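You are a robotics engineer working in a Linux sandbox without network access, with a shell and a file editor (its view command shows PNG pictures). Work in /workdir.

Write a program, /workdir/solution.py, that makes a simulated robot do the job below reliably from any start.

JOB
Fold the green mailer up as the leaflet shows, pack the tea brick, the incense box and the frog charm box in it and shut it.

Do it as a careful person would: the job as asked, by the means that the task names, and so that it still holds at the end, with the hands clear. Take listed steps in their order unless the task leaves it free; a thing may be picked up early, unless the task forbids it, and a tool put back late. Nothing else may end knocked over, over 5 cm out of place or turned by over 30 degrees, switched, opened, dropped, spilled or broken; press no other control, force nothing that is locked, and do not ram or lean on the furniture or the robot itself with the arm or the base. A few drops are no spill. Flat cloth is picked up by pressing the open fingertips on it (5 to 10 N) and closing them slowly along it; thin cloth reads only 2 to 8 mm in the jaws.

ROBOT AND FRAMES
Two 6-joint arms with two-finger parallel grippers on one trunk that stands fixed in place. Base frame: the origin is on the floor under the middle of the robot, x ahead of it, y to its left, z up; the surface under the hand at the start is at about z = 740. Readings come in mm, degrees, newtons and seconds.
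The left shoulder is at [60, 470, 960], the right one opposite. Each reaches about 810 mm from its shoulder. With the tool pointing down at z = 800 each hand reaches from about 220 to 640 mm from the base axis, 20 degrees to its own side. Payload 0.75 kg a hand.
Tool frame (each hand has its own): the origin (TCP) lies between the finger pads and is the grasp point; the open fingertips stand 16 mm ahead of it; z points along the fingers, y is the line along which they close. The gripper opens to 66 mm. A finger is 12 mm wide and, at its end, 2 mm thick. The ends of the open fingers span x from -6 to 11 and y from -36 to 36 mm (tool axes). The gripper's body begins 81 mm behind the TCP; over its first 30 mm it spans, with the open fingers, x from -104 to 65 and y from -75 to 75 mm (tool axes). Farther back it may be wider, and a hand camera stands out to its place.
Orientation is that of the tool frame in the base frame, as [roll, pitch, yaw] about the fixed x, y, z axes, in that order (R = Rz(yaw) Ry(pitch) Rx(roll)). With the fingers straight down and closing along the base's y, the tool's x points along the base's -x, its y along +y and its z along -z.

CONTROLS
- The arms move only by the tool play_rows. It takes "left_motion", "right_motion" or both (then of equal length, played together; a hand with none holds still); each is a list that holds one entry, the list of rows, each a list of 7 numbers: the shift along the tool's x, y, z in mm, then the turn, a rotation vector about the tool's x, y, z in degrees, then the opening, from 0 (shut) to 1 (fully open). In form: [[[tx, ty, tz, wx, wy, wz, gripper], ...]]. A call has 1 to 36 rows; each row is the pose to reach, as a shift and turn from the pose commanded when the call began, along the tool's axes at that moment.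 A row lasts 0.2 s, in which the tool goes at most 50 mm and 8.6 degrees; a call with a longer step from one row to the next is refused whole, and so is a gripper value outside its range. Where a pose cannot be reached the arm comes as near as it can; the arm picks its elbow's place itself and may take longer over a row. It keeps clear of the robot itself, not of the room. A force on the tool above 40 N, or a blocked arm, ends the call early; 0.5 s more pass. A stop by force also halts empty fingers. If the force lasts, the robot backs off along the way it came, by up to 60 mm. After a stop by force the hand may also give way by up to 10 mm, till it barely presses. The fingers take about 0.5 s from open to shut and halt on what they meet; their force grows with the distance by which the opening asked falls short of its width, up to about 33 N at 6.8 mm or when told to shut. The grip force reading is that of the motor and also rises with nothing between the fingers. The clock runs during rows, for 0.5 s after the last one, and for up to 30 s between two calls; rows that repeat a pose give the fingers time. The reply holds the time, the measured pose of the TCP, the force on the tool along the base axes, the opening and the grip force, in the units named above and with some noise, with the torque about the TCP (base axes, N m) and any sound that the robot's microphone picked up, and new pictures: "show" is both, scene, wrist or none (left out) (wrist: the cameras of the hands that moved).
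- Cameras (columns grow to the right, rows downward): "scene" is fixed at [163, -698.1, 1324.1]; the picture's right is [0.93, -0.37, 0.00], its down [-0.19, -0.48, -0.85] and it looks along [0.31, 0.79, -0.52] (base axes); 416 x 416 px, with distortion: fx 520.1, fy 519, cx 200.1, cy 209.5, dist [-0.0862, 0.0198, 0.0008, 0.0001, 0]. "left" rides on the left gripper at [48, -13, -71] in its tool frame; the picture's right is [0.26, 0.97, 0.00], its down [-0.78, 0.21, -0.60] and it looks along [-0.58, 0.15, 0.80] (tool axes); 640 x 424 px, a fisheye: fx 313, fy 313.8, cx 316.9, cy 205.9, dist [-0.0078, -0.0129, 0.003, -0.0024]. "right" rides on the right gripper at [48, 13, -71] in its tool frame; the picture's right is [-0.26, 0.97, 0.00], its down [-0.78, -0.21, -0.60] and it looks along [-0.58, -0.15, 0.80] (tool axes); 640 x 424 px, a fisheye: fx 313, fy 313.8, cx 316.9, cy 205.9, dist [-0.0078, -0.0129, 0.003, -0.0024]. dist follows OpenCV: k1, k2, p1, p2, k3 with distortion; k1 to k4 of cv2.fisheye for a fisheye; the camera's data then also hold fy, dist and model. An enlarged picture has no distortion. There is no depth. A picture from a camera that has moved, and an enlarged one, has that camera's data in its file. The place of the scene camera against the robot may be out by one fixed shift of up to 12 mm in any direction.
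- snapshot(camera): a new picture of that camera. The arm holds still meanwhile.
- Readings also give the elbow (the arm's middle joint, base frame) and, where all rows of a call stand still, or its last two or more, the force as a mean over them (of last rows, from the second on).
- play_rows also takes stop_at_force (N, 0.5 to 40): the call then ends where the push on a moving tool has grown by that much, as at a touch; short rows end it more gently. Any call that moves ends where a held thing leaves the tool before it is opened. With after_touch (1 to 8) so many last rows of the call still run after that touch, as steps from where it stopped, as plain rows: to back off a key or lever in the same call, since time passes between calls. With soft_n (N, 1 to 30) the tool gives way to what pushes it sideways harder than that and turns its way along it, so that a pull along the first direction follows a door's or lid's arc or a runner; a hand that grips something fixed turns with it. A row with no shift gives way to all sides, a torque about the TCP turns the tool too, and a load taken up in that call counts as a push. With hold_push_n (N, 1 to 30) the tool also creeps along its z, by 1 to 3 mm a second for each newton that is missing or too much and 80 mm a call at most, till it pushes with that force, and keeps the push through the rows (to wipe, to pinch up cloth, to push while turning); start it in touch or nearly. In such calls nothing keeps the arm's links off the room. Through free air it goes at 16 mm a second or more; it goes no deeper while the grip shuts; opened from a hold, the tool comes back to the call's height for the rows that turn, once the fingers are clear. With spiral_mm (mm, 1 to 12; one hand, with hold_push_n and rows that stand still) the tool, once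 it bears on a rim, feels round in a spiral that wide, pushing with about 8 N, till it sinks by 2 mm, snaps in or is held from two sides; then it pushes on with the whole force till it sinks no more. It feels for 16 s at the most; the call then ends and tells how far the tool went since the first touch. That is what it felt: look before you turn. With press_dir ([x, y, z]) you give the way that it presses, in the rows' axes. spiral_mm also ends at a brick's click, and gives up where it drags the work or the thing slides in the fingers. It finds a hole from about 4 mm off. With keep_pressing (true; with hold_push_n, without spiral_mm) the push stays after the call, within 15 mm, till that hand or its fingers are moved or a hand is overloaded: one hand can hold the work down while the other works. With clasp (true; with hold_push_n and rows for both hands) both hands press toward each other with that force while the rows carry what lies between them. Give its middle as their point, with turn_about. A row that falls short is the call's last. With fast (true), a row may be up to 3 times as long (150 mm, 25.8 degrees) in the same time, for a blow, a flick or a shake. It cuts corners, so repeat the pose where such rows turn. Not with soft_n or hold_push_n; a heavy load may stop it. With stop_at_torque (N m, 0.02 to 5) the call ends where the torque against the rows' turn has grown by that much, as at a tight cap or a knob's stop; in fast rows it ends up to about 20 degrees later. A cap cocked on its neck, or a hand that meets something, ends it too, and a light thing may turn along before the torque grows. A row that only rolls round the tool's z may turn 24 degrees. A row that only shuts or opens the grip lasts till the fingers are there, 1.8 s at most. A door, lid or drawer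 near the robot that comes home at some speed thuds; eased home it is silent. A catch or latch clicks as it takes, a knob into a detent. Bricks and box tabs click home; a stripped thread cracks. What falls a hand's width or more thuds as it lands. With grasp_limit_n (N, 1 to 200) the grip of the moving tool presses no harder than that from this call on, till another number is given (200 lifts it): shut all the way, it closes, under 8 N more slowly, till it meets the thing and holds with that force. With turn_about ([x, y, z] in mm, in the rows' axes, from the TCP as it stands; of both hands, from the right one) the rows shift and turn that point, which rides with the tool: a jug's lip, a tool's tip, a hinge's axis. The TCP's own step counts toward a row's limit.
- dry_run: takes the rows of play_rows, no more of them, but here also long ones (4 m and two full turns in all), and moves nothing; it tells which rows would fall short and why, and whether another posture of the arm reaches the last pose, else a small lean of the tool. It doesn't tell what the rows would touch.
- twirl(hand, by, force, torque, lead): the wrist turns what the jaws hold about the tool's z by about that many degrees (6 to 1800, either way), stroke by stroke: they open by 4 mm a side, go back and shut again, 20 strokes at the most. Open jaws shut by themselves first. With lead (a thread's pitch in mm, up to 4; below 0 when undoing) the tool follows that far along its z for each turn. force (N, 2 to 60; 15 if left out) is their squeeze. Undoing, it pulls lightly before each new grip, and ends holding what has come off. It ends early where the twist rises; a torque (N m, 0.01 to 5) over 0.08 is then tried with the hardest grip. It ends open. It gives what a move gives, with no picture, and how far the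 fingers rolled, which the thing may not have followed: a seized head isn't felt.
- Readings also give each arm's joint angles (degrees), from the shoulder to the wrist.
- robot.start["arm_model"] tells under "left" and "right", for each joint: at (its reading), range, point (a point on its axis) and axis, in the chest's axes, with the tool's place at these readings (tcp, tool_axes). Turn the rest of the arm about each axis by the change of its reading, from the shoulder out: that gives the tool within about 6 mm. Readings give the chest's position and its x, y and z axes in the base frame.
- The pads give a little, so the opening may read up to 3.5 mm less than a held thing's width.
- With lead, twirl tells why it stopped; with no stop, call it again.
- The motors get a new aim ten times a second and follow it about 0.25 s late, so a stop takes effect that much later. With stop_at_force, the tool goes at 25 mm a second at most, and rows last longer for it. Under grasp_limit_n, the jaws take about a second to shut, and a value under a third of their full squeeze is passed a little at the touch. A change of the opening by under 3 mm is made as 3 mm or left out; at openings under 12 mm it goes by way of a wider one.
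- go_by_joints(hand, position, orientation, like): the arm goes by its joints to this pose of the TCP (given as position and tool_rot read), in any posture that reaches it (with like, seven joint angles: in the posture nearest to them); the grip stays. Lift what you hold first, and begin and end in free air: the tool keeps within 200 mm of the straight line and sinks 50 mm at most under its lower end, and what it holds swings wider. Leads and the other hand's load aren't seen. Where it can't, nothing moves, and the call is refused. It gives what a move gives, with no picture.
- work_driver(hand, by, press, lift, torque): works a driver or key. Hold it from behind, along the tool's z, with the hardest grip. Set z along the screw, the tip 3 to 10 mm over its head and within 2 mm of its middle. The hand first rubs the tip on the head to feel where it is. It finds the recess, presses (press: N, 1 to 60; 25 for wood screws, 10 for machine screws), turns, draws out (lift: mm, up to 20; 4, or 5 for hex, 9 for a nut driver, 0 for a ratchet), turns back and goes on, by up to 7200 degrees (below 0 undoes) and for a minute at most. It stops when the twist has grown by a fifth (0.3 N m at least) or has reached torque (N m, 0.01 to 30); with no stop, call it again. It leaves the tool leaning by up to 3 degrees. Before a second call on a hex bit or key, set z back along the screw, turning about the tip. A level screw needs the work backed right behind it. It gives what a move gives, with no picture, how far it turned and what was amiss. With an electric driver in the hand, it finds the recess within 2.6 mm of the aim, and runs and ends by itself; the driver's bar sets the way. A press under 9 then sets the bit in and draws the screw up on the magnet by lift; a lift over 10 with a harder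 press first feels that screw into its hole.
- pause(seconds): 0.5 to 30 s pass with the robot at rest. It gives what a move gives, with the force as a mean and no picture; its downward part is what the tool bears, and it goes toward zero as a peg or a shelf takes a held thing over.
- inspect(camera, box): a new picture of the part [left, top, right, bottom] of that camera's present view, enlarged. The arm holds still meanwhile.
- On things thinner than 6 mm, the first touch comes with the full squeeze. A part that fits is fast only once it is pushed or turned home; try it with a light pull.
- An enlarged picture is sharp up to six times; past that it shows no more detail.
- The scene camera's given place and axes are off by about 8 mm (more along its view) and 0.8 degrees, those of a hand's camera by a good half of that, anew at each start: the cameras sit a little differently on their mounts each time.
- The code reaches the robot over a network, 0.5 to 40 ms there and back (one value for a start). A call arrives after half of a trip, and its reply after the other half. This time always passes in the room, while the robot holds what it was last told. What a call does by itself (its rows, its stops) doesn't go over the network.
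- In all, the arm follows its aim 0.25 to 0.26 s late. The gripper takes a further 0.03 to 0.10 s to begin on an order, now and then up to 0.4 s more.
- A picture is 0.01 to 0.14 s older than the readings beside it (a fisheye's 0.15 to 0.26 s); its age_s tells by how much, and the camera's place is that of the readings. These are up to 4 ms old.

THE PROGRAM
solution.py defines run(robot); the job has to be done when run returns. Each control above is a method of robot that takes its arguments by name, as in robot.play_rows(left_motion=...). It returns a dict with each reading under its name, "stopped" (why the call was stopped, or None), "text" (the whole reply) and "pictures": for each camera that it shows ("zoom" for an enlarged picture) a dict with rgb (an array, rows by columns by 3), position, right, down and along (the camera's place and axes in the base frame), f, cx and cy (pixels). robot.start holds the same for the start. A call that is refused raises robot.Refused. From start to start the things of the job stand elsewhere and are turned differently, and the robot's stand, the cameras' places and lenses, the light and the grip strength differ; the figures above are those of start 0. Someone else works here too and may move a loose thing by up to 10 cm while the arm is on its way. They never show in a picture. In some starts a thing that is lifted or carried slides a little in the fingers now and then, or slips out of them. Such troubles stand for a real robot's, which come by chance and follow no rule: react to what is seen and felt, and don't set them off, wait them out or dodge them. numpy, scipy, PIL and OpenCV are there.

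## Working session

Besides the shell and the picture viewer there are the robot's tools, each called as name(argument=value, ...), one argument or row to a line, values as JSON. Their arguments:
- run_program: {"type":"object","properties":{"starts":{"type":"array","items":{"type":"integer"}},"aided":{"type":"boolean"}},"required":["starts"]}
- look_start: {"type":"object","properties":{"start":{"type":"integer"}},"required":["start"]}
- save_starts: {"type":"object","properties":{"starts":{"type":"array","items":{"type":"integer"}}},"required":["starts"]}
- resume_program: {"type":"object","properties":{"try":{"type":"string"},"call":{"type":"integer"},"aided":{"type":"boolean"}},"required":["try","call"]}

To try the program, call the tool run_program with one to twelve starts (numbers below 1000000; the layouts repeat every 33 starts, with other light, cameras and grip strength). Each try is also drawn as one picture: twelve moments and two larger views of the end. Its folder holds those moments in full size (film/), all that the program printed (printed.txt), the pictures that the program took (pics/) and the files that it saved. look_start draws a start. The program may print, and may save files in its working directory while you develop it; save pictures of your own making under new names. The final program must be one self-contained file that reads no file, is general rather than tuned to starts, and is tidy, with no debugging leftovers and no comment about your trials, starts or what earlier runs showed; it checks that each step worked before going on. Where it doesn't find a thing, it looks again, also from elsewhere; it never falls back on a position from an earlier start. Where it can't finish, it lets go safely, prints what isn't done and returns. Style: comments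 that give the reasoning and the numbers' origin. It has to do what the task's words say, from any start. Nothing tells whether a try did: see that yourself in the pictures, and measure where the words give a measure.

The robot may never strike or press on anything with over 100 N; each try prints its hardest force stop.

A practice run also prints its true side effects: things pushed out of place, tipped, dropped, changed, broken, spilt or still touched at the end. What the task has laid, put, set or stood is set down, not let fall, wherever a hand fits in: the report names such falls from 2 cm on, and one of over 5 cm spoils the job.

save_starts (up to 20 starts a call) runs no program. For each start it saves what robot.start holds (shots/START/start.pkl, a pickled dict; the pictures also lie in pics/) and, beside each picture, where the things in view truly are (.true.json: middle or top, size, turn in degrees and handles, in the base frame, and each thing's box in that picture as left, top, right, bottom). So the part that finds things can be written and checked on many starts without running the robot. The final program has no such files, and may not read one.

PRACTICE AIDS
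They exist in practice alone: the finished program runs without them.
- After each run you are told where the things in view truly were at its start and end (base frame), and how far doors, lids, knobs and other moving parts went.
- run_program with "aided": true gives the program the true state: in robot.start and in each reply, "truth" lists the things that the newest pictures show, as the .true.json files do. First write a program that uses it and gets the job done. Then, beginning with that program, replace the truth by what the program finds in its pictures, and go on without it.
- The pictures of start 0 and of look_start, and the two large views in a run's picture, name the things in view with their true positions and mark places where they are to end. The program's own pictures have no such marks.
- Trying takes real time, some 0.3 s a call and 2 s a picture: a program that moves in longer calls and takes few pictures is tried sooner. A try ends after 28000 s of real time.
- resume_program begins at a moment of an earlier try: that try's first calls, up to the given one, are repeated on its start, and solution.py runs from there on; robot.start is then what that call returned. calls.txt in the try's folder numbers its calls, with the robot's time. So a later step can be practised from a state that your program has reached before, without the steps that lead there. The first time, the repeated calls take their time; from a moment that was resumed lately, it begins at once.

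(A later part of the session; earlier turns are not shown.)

```bash
cd /workdir/src; python3 - <<'E'
import re
def sub(f,a,b,n=1):
    s=open(f).read(); assert s.count(a)>=1,(f,a); assert n==0 or s.count(a)==n,(f,a,s.count(a)); open(f,'w').write(s.replace(a,b))
g='g_fold.py'
s=open(g).read()
a=s.index('    def choose('); b=s.index('    def lift_off(')
s=s[:a]+'''    def ranked(self, arm, strokes, without=PANELS, avoid=np.zeros((0, 3))):
        """The strokes {(look, lean aside, ...): parts}, those first that leave the arm most room. They may touch the
        panels in `without`."""
        cloud = self.standing(without)
        scores = {stance: min(self.clearance(arm, sum(parts, []), cloud, avoid), 32) - abs(stance[1]) / 5
                  for stance, parts in strokes.items()}
        order = sorted(scores, key=scores.get, reverse=True)
        self.report('choose', order[0], scores[order[0]])
        return [strokes[stance] for stance in order if stance == order[0] or scores[stance] > 8]

'''+s[b:]
a=s.index('    def pin('); b=s.index('    def slide(')
s=s[:a]+'''    def pin(self, points, stroke, shapes=(), force=24, stay=False):
        """The other hand pins the mailer to the table, at one of the points where it is clear of the own hand's
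        stroke and of the shapes that the card will take. Returns whether there was such a place."""
        card = np.vstack([self.standing(), *(self.shaped(shape).cloud() for shape in shapes)])
        spot = self.mailer.origin + self.frame @ vec(*points[0], CARD)[:3]
        card = card[(card[:, 2] > TABLE + 8) & (np.linalg.norm(card - spot, axis=1) > 14)]
        hand, held = self.sweep(self.own, stroke), self.aim(self.other)
        if held.push.any() and any(norm(held.at[:2] - point[:2]) < 12 for point in points):
            if hand_distance(*self.to_base(held), 0, card) > 6 and hand_distance(*self.to_base(held), 0, hand) > 22:
                return True
        for pose in self.free_poses(self.other, points, hand, card)[:40]:
            for arm in self.arms.values():
                if arm.push.any():
                    self.let_go(arm)
            if not stay:
                self.stand_back(self.own)
            down = [pose.moved(-height * pose.axes[:, 2]) for height in (50, 12, 0)]
            if self.is_free(self.other, down[:2], 1):
                self.report('pin', pose.at, pose.axes[:, 2], hand_distance(*self.to_base(pose), 0, card))
                self.approach(self.other, down)
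                self.go(self.other, down[1], speed=10)
                self.go(self.other, down[2], speed=2)
                self.press(self.other, force)
                if not stay:
                    self.check_hold()
                return True
        return False

    def prepare(self, strokes, points, shapes=(), without=PANELS, force=24, pinned=None):
        """Takes the best of the own hand's strokes for which the other can pin the mailer (during its first `pinned`
        parts, or all), and goes to its start. Returns its parts."""
        for parts in self.ranked(self.own, strokes, without)[:5]:
            if self.pin(points, sum(parts[:pinned], []), shapes, force):
                self.approach(self.own, sum(parts, []))
                return parts
        raise Trouble('no place to hold the mailer')

'''+s[b:]
open(g,'w').write(s)
sub(g,'''                places = [(0, out, CARD) for out in (175, 150, 50, 10) if out < SIDE or self.fold(*(
                    (name, arm.sign) for name, _ in SIDE_CREASES)) < 5]
''','''                rise = np.cumsum([0] + [self.fold((name, arm.sign)) for name, _ in SIDE_CREASES])
                places = [(0, out, CARD) for out, creases in ((175, 3), (148, 1), (125, 1), (50, 0), (10, 0)) if rise[creases] < 5]
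''')
sub(g,'''        stroke, = self.choose(arm, {stance: [[finger_at(beside + step, flap.tool(stance, 10), -way) for step in path]]
                                    for stance in STANCES})
        self.pin(hold, stroke, force=26)
        self.approach(arm, stroke)
''','''        stroke, = self.prepare({stance: [[finger_at(beside + step, flap.tool(stance, 10), -way) for step in path]]
                                for stance in STANCES}, hold)
''')
sub(g,'''        start = poses[0].moved(10 * flap.way)
        return [start.moved(50 * UP), start, *poses]
''','''        start = poses[0].moved(11 * flap.way)
        return [start.moved(50 * UP + 14 * flap.way), start, *poses]
''')
sub(g,'''        there, back = self.choose(self.own, {stance: stroke_for(stance) for stance in stances})
        self.pin(hold, there + back, [dict.fromkeys(flap.creases, a) for a in steps(0, 165 if forces else 90, 15)])
        self.approach(self.own, there + back)
''','''        there, back = self.prepare({stance: stroke_for(stance) for stance in stances}, hold,
                                   [dict.fromkeys(flap.creases, a) for a in steps(0, 165 if forces else 90, 15)])
''')
sub(g,'''        grab, pull = self.choose(arm, {stance: strokes(stance) for stance in STANCES})
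        self.pin(holds[0], grab)
        self.approach(arm, grab + pull)
''','''        grab, pull = self.prepare({stance: strokes(stance) for stance in STANCES}, holds[0], pinned=1)
''')
sub(g,'''        self.pin(holds[1], pull, shapes[::3], stay=True)
''','''        if not .8 < arm.gap < 6:
            raise Trouble('the flap is not in the jaws')
        if not self.pin(holds[1], pull, shapes[::3], stay=True):
            raise Trouble('no place to hold the mailer')
''')
sub(g,'''        push, leave = self.choose(arm, {(look, 0, *end): stroke(look, *end) for look in range(0, 360, 30) for end in ends},
                                  ['front', 'back', ear])
        self.pin(BASE_POINTS + [(0, -125)], push + leave)
        self.approach(arm, push + leave)
''','''        push, leave = self.prepare({(look, 0, *end): stroke(look, *end) for look in range(0, 360, 30) for end in ends},
                                   BASE_POINTS + [(0, -125)], without=['front', 'back', ear])
''')
sub(g,"enter, pull = self.choose(arm, strokes, ['front'], avoid)","enter, pull = self.ranked(arm, strokes, ['front'], avoid)[0]")
s=open(g).read()
a=s.index('    def roll_strokes('); b=s.index('        self.lift_off(arm, 90 * UP)')
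s=s[:a]+'''    def roll_strokes(self):
        """Poses in which a finger stands the side up, in which the inner finger then rolls the inner wall over while
        the outer one comes in behind the side wall, and in which it takes the inner wall down into the box."""
        def pose(side, top, inner, reach, lean, clear, force):
            shape = list(zip(SIDE_CREASES, (side, top, inner)))
            point = self.spot(('inner', 1), vec(reach / 5 - 14, INNER + reach, -1), shape)
            across = self.spot(('side', 1), vec(0, TOP, -clear), shape) - point
            gap = max(across @ vec(0, cos(lean), -sin(lean)), across[1] / cos(lean))
            push = force * self.placed(('inner', 1), shape)[0] @ vec(0, sin(30), cos(30))
            return finger_at(point, turn(-6 * Y) @ upright(180, 0, lean), Y, np.clip(gap / 66, 0, 1), push)

        def through(*keys):
            return [pose(*a + k * (b - a)) for a, b in zip(keys, keys[1:]) for k in steps(0, 1, 6 / np.abs(b - a).max())]
        # Of the two creases at the top, the one that gives first takes most of the bend, and the tab goes home only
        # if that is shared. So the finger bears close to the fold, and drags at it, till the first crease is square.
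        # The tab then scrapes over the floor, and would jam there unless the finger is low on the wall.
        over = [vec(90, 12, 48, 7.5, 26, 18, 2), vec(90, 16, 50, 8, 26, 3, 12), vec(90, 50, 55, 9, 26, 1.5, 9),
                vec(90, 85, 62, 15, 24, 1.5, 5)]
        down = through(over[-1], vec(90, 80, 75, 59, -5, 1.5, 0), vec(90, 70, 108, 59, -5, -3, 0))
        side, top, inner = (self.fold(name) for name in SIDE_CREASES)
        if top + inner < 70:
            first = vec(side - 5, top, inner, 8, 15, 18, 0)
            rise = [pose(*first).moved(vec(0, 42, 75)), pose(*first).moved(42 * Y), pose(*first), *through(first, over[0])]
            return rise, through(*over), down
        # An inner wall that has been rolled before would jam on the ears, so the outer finger does the lifting, with
        # the hand lying over so far that the inner finger stays above it.
        rise = [finger_at(self.spot(('side', 1), vec(-12, TOP - np.interp(a, (55, 90), (6, 12)), -1.5), {('side', 1): a}),
                          turn(-6 * Y) @ upright(180, 0, 48), -Y) for a in [side - 5, *steps(side - 5, 90, 5)]]
        again = [vec(90, top, inner, 8, 26, 1.5, 2), vec(90, top + 10, inner + 5, 8, 22, 1.5, 11), vec(90, 85, inner, 12, 10, 1.5, 9)]
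        rise = [rise[0].moved(vec(0, 30, 40)), rise[0].moved(12 * Y), *rise, pose(90, top - 20, inner, 8, 40, 1.5, 0), pose(*again[0])]
        return rise, through(*again), through(again[-1], vec(90, 80, inner, 59, -5, 1.5, 0), vec(90, 70, 108, 59, -5, -3, 0))

    def roll_side(self):
        """Rolls the inner wall over, squeezes it to the side wall and presses both down till the tab clicks."""
        arm = self.own
        if self.fold(*SIDE_CREASES[1:]) < 165:
            self.locked.discard(self.side)
        if not self.other.push.any() or self.aim(self.other).at[2] < 30:
            self.hands_off()
            self.locate()
            stroke = sum(self.roll_strokes(), [])
            self.hold_front(self.sweep(arm, stroke + [stroke[-1].moved(90 * UP, grip=.5)]), force=14)
        (rise, over, down), holder = self.roll_strokes(), self.aim(self.other)
        self.approach(arm, rise + over + down)
        self.go(arm, *rise, speed=10)
        self.peek('stood')
        self.go_both(over, [holder.moved(push=holder.push + 5 * Y)], speed=4)
        self.peek('rolled')
        self.go_both(down, [holder], speed=4)
        self.peek('over')
        clamp = Pose((-2, 85, 14), turn(-6 * Y) @ upright(180))
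        self.go(arm, down[-1].moved(grip=0), down[-1].moved(grip=0), clamp, clamp)
        for squeeze, forces in ((10, (10, 18, 24, 24)), (19, (12, 22, 29, 29))):
            if self.side not in self.locked:
                self.go(arm, clamp, clamp, *(clamp.moved(push=-force * UP) for force in forces), grasp_limit_n=squeeze)
                self.peek('down')
                self.go(arm, clamp, clamp)
        self.go(arm, *(clamp.moved(grip=grip) for grip in (.2, .3, .4, .5, .5)), grasp_limit_n=200)
'''+s[b:]
open(g,'w').write(s)
h='h_shut.py'
sub(h,"enter, roll, leave = self.choose(arm, strokes, ['tuck'])","enter, roll, leave = self.ranked(arm, strokes, ['tuck'])[0]")
sub(h,"push, leave = self.choose(arm, strokes, ['lid', wing])","push, leave = self.ranked(arm, strokes, ['lid', wing])[0]")
sub(h,'''        carry, press = self.choose(arm, strokes, ['lid', 'tuck', 'front'])
        self.pin([(10, -85, 70)], carry + press, [{'lid': a, 'tuck': 115} for a in (30, 60, 90)], 26)
        self.approach(arm, carry + press)
''','''        carry, press = self.prepare(strokes, [FAR_RIM], [{'lid': a, 'tuck': 115} for a in (30, 60, 90)], ['lid', 'tuck', 'front'])
''')
sub('c_card.py',"(0, -55)]\n","(0, -55)]\nFAR_RIM = (10, -85, 70)\n")
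i='i_pack.py'
sub(i,"down, away = self.choose(arm, strokes, [item.name])","down, away = self.ranked(arm, strokes, [item.name])[0]")
s=open(i).read()
a=s.index('    def push_aside(')
s=s[:a]+'''    def push_aside(self, item):
        """The fingers are 27 mm thick at the rim, so they can set a thing down only near the middle. The shut jaws,
        leaning away from it, then push it toward the other hand's side, but leave 12 mm there for the lid's wing."""
        arm, (at, _) = self.own, self.local(item)
        axes, half = turn(-15 * X) @ upright(180, -self.LEAN), item.size[1] / 2
        first = Pose((at[0] + 2, at[1] + half + 11, CARD + 4), axes)
        last = Pose((at[0] + 2, 2 * half + 5.5 - 67.5, CARD + 4), axes)
        back = last.moved(6 * Y)
        down, push, away = self.prepare({(0, 0): [[first.moved(85 * UP), first.moved(25 * UP)], [first, last],
                                                  [back, back.moved(25 * UP), back.moved(85 * UP)]]}, [FAR_RIM], force=14)
        self.go(arm, down[1])
        self.go(arm, *push, speed=4)
        self.peek_arm(arm, 'pushed')
        self.go(arm, *away, speed=8)
        self.hands_off()
        item.at = self.mailer.origin + self.frame @ vec(at[0], half - 67.5, CARD)
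        self.look_inside(item)

'''
open(i,'w').write(s)
sub(i,'''        self.release(arm, 3.5 if height else 5)
        self.look_at(item, arm)
''','''        self.release(arm, 3.5 if height else 5)
        self.look_inside(item)
''')
sub(i,'''        self.hands_off()
        side = 1 if item.at[1] > 0 else -1
''','''        self.hands_off()
        self.face(1)
        side = 1 if item.at[1] > 0 else -1
''')
j='j_plan.py'
sub(j,'''        side, self.station = self.side, None
        self.achieve('sliding the mailer into place', (lambda _: self.slide(x, y, yaw), lambda: self.astray(x, y, yaw) < 1),
                     tries=5)
        self.station = x, y, yaw
        self.face(side)
''','''        side, self.station = self.side, None
        try:
            self.achieve('sliding the mailer into place',
                         (lambda _: self.slide(x, y, yaw), lambda: self.astray(x, y, yaw) < 1), tries=5)
        except Trouble:
            if self.astray(x, y, yaw) > 4:
                raise
        finally:
            self.station = x, y, yaw
            self.face(side)
''')
sub(j,"[(160, -10), (150, -10), (140, -10)]","[(160, -10), (150, -10), (140, -10), (140, -45), (126, -10)]")
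s=open(j).read()
a=s.index('    def pack('); b=s.index('    def close_lid(')
s=s[:a]+'''    def pack(self):
        """The two long boxes go to the ends of the floor, and the small one between them or else on top of them."""
        self.locate()
        self.find_items()
        faces = []
        for item, side, y in zip(self.items, (1, -1), (18, -23)):
            self.achieve(f'packing the {item.name}', (lambda _: self.put_in(item, y, 0), lambda: self.is_inside(item)), look=lambda: None)
            self.face(-side)
            with contextlib.suppress(Trouble):
                self.achieve('making room', (lambda _: self.push_aside(item), lambda: self.local(item)[0][1] - item.size[1] / 2 < -64),
                             tries=2, look=lambda: None)
            self.face(1)
            faces.append(self.local(item)[0][1] - side * item.size[1] / 2)
        item = self.items[2]
        height = 8 if faces[0] - faces[1] > item.size[1] + 5 else 17
        self.achieve(f'packing the {item.name}', (lambda _: self.put_in(item, np.mean(faces), height), lambda: self.is_inside(item)),
                     look=lambda: None)
        self.hands_off()

'''+s[b:]
open(j,'w').write(s)
sub('a_math.py','import itertools','import contextlib\nimport itertools')
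open('k_look.py','a').write('''
    def look_inside(self, item):
        """A hand looks down into the mailer."""
        arm = self.arms[1]
        self.hands_off()
        self.face(1)
        self.approach(arm, [Pose((-20, 0, 125), upright(180, -self.LEAN), 1)])
        self.look_at(item, arm)
        self.stand_back(arm)
''')
sub('z_dev.py',"if tag in('stood','over',","if tag in('stood','rolled','over',")
E
grep -n "self.choose" *.py; tail -22 k_look.py | head -12; V=0 L=8,14,22 python3 dry.py t1.py
```

```text
        free = [arm for arm in self.arms.values() if not (arm.push.any() or arm.load)]
        for arm in free:
            self.stand_back(arm)
        if self.stirred:
            self.see_mailer([self.photo(arm) for arm in free])
            self.stirred = False

    def find_items(self):
        for arm in self.arms.values():
            self.swing(arm, vec(*self.SEARCH[0]), 1)
            self.see_items(self.photo(arm))
            self.stand_back(arm)
     aside tea brick [530. 250. 740.] 135.0
     aside incense box [ 490. -300.  740.] 90.0
     aside frog charm box [ 290. -270.  740.] 90.0
TROUBLE Trouble('the flap is not in the jaws') ['<lambda>:1690', 'lift_by:1153']
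TROUBLE Trouble('the flap is not in the jaws') ['<lambda>:1690', 'lift_by:1153']
TROUBLE Trouble('the flap is not in the jaws') ['<lambda>:1690', 'lift_by:1153']
TROUBLE Trouble('the flap is not in the jaws') ['<lambda>:1690', 'lift_by:1153']
TROUBLE Trouble('raising the back wall') ['trial:1872', 'raise_walls:1688', 'achieve:1624']
layout 8 FAIL cpu 12 sim 392 calls 131
     aside frog charm box [ 490. -310.  740.] 0.0
TROUBLE Trouble('the flap is not in the jaws') ['<lambda>:1690', 'lift_by:1153']
TROUBLE Trouble('the flap is not in the jaws') ['<lambda>:1690', 'lift_by:1153']
TROUBLE Trouble('the flap is not in the jaws') ['<lambda>:1690', 'lift_by:1153']
TROUBLE Trouble('the flap is not in the jaws') ['<lambda>:1690', 'lift_by:1153']
TROUBLE Trouble('raising the back wall') ['trial:1872', 'raise_walls:1688', 'achieve:1624']
layout 14 FAIL cpu 7 sim 315 calls 111
     aside tea brick [290. 300. 740.] 90.0
     aside incense box [ 290. -320.  740.] 90.0
     aside frog charm box [ 500. -270.  740.] 0.0
TROUBLE Trouble('the flap is not in the jaws') ['<lambda>:1690', 'lift_by:1153']
TROUBLE Trouble('the flap is not in the jaws') ['<lambda>:1690', 'lift_by:1153']
TROUBLE Trouble('the flap is not in the jaws') ['<lambda>:1690', 'lift_by:1153']
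TROUBLE Trouble('the flap is not in the jaws') ['<lambda>:1690', 'lift_by:1153']
TROUBLE Trouble('raising the back wall') ['trial:1872', 'raise_walls:1688', 'achieve:1624']
layout 22 FAIL cpu 12 sim 383 calls 129
```

```bash
cd /workdir/src; grep -h "pinched" ../runs/087*/trace.txt | grep -o "gap [0-9.]*" | sort | uniq -c | paste -sd' '; sed -i "s/k.get('grasp_limit_n',9)<=3 else 0)/k.get('grasp_limit_n',9)<=3 else 2)/" dry.py
cat > t3.py <<'E'
def trial(b):
    b.mailer=Mailer(*SQUARE_PLACE,{'front':70,'back':85,'lid':0,'tuck':15,**{(w+' ear',s):90 for w in('front','back') for s in(1,-1)},('side',1):52,('top',1):32,('inner',1):79}); b.station=SQUARE_PLACE
    for i in b.items: b.true_item(i)
    b.roll_side(); b.report_stage('x',0,0)
E
V=0 L=8,14,22 python3 dry.py t1.py | grep -v aside; V=2 L=14 python3 dry.py t3.py | cut -c1-150; M=356,8,-45 V=1 L=8 python3 dry.py t1.py | sed -n '/raising the back/,/sliding/p' | cut -c1-140 | head -30
```

```text
      3 gap 0.0       1 gap 1.7       3 gap 1.8      13 gap 1.9       8 gap 2.0       2 gap 2.2
layout 8 ok cpu 54 sim 1798 calls 529
drag tea brick -63 17
drag incense box -63 -17
layout 14 ok cpu 48 sim 1814 calls 538
layout 22 ok cpu 51 sim 1773 calls 519
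TROUBLE Trouble('the left hand cannot make its stroke') ['trial:1870', 'roll_side:1286', 'sweep:815']
layout 14 FAIL cpu 0 sim 7 calls 2
# raising the back wall -1 0 [0, 0, 0] t 152.6
     choose (90, 12) 29.6
     pin [140. -10.   3.] [ 0.6 -0.  -0.8] 47.3
     press [ 0.  0. 24.]
     press [0. 0. 8.]
      ease/deck/hand/table/leaf/low y right [  32  150   42   31   28 -261] left [ 23 115  49  29 102 -91]
# raising the back wall -1 1 [1, 0, 0] t 209.6
     choose (-90, 12) 29.6
     pin [140. -10.   3.] [ 0.6  0.3 -0.7] 50.0
     press [ 0.  0. 24.]
     pin [   0. -145.    3.] [ 0.3  0.5 -0.8] 15.0
     press [ 0.  0. 24.]
      ease/deck/hand/table/leaf/low y left [  23  105   44   24   50 -284] right [  34  136   31   60    9 -259]
# raising the back wall -1 2 [1, 1, 0] t 285.8
     choose (-112, 24) 18.0
     pin [   0. -152.    3.] [ 0.3  0.6 -0.7] 17.9
     press [ 0.  0. 24.]
      ease/deck/hand/table/leaf/low y left [  35  212   50   27   41 -282] right [  26   91   33   13   16 -199]
# raising the back wall -1 3 [1, 1, 1] t 334.2
# sliding the mailer into place -1 0 [0] t 334.2
```

```bash
cd /workdir/src; cat > t3.py <<'E'
def trial(b):
    b.mailer=Mailer(*SQUARE_PLACE,{'front':90,'back':85,'lid':0,'tuck':15,**{(w+' ear',s):90 for w in('front','back') for s in(1,-1)},('side',1):52,('top',1):32,('inner',1):79}); b.station=SQUARE_PLACE
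    cloud=b.mailer.cloud([k for k in PANELS if k not in('lid','tuck',('wing',1))])
    for part in b.roll_strokes():
        for p in part[::2]+part[-1:]:
            a=b.to_base(p); P=hand_points(*a,p.grip)
            print(fm(p.at),'g %.2f lid %.0f deck %.0f low %.0f'%(p.grip,hand_distance(*a,p.grip,cloud),deck_distance(P),P[-len(BODY_POINTS):,2].min()-TABLE),[(fm(q),round(b.own.ease(q))) for q in b.own.postures(*a)])
        print()
E
L=14 python3 dry.py t3.py | cut -c1-150 | head -24
```

```text
-15 140 108 g 1.00 lid 50 deck 88 low 105 [('29 19 121 81 38 139', 38), ('29 19 121 -99 -38 -41', 38)]
-15 110 68 g 1.00 lid 35 deck 79 low 65 [('33 28 118 91 36 132', 36), ('33 28 118 -89 -36 -48', 36)]
-15 102 75 g 1.00 lid 33 deck 80 low 72 [('34 27 117 89 35 134', 35), ('34 27 117 -91 -35 -46', 35)]
-15 93 79 g 1.00 lid 30 deck 80 low 75 [('36 27 115 88 34 137', 34), ('36 27 115 -92 -34 -43', 34)]
-15 83 81 g 1.00 lid 27 deck 80 low 77 [('37 27 114 88 34 138', 34), ('37 27 114 -92 -34 -42', 34)]
-15 74 81 g 1.00 lid 24 deck 80 low 78 [('38 28 113 87 33 140', 33), ('38 28 113 -93 -33 -40', 33)]
-12 85 72 g 0.25 lid 23 deck 82 low 85 [('39 27 111 70 28 157', 28), ('39 27 111 -110 -28 -23', 28)]
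-12 84 70 g 0.25 lid 23 deck 85 low 111 [('44 28 103 30 30 -161', 29), ('44 28 103 -150 -30 19', 30)]

-12 84 69 g 0.26 lid 23 deck 86 low 113 [('45 28 102 25 31 -156', 31), ('45 28 102 -155 -31 24', 31)]
-12 83 66 g 0.26 lid 23 deck 86 low 117 [('46 29 100 18 34 -148', 34), ('46 29 100 -162 -34 32', 28)]
-12 83 64 g 0.27 lid 23 deck 86 low 120 [('47 30 97 13 36 -143', 36), ('47 30 97 -167 -36 37', 23)]
-12 83 61 g 0.26 lid 24 deck 86 low 122 [('48 31 95 8 39 -138', 39), ('48 31 95 -172 -39 42', 18)]
-12 83 58 g 0.25 lid 24 deck 85 low 125 [('49 32 93 5 42 -135', 42)]
-11 84 57 g 0.24 lid 24 deck 85 low 126 [('49 33 92 3 44 -133', 44)]

-10 83 51 g 0.27 lid 22 deck 85 low 123 [('50 35 90 1 45 -131', 45)]
-8 81 41 g 0.32 lid 19 deck 84 low 119 [('51 38 86 -2 49 -128', 47)]
-6 78 31 g 0.39 lid 17 deck 84 low 113 [('52 41 82 -5 53 -125', 44)]
-3 77 21 g 0.50 lid 13 deck 85 low 101 [('53 44 77 -8 57 -123', 41), ('53 44 77 172 -57 57', 18)]
-2 78 16 g 0.50 lid 11 deck 86 low 92 [('53 46 75 -9 59 -122', 39), ('53 46 75 171 -59 58', 19)]
-2 81 14 g 0.36 lid 11 deck 85 low 90 [('53 46 76 -9 59 -122', 39), ('53 46 76 171 -59 58', 19)]
-2 84 13 g 0.22 lid 11 deck 85 low 89 [('53 45 77 -9 58 -122', 40), ('53 45 77 171 -58 58', 19)]
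-2 84 13 g 0.22 lid 11 deck 85 low 89 [('53 45 77 -9 58 -122', 40), ('53 45 77 171 -58 58', 19)]
```

```bash
cd /workdir/src; python3 - <<'E'
def sub(f,a,b):
    s=open(f).read(); assert s.count(a)==1,(f,a); open(f,'w').write(s.replace(a,b))
sub('g_fold.py',"""vec(-12, TOP - np.interp(a, (55, 90), (6, 12)), -1.5), {('side', 1): a}),
                          turn(-6 * Y) @ upright(180, 0, 48), -Y)""","""vec(-12, SIDE + min(np.interp(a, (60, 90), (50, 56)) / sin(a), 64), -1.5), {('side', 1): a}),
                          turn(-6 * Y) @ upright(180, 0, 31), -Y)""")
sub('g_fold.py',"[rise[0].moved(vec(0, 30, 40)), rise[0].moved(12 * Y), *rise, pose(90, top - 20, inner, 8, 40, 1.5, 0), pose(*again[0])]",
"[rise[0].moved(vec(0, 14, 50)), rise[0].moved(vec(0, 10, 4)), *rise, pose(90, top - 20, inner, 8, 31, 1.5, 0), pose(*again[0])]")
E
L=14 python3 dry.py t3.py | cut -c1-150 | head -9; sed -i 's/^    for part in b.roll_strokes():/    b.roll_side(); return\n&/' t3.py; V=0 L=14 python3 dry.py t3.py; ./mk.sh t1.py
```

```text
-14 120 113 g 1.00 lid 50 deck 104 low 144 [('39 18 111 40 33 -174', 16), ('39 18 111 -140 -33 6', 33)]
-14 106 63 g 1.00 lid 27 deck 80 low 94 [('40 26 110 -132 -27 -2', 27)]
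-14 96 67 g 1.00 lid 26 deck 81 low 98 [('41 26 109 -134 -27 1', 27)]
-14 85 68 g 1.00 lid 25 deck 82 low 99 [('42 27 107 -136 -27 4', 27)]
-14 76 71 g 1.00 lid 24 deck 82 low 102 [('43 28 105 43 28 -173', 17), ('43 28 105 -137 -28 7', 28)]
-14 68 73 g 1.00 lid 24 deck 83 low 104 [('44 28 104 41 28 -171', 19), ('44 28 104 -139 -28 9', 28)]
-12 85 74 g 0.23 lid 24 deck 85 low 105 [('42 27 106 -137 -28 5', 28)]
-12 84 70 g 0.25 lid 23 deck 85 low 111 [('44 28 103 30 30 -161', 29), ('44 28 103 -150 -30 19', 30)]

TROUBLE Trouble('the left hand cannot make its stroke') ['trial:1870', 'roll_side:1286', 'sweep:815']
layout 14 FAIL cpu 0 sim 7 calls 2
```

```bash
cd /workdir/src; sed -i 's/upright(180, 0, 31), -Y)/upright(LK, 0, 33), -Y)/; s/pose(90, top - 20, inner, 8, 31, 1.5, 0)/pose(90, top - 20, inner, 8, 26, 1.5, 0)/' g_fold.py; cat > t3.py <<'E'
def trial(b):
  global LK
  for LK in(155,165,195,205):
    b.mailer=Mailer(*SQUARE_PLACE,{'front':90,'back':85,'lid':0,'tuck':15,**{(w+' ear',s):90 for w in('front','back') for s in(1,-1)},('side',1):52,('top',1):32,('inner',1):79}); b.station=SQUARE_PLACE
    cloud=b.mailer.cloud([k for k in PANELS if k not in('lid','tuck',('wing',1))])
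    st=sum(b.roll_strokes(),[]); print(LK,b.rehearse(b.own,st)[0],min(hand_distance(*b.to_base(p),p.grip,cloud) for p in st[:9]))
E
L=14 python3 dry.py t3.py
```

```text
155 0 34.6760083465936
165 0 28.87948517705225
195 16.13021597657621 15.555436083062439
205 26.265768496624105 8.718714591634276
layout 14 ok cpu 0 sim 0 calls 0
```

```bash
cd /workdir/src; sed -i 's/upright(LK, 0, 33)/upright(201, 0, 33)/' g_fold.py; ./mk.sh t1.py
```

```text
(no output)
```

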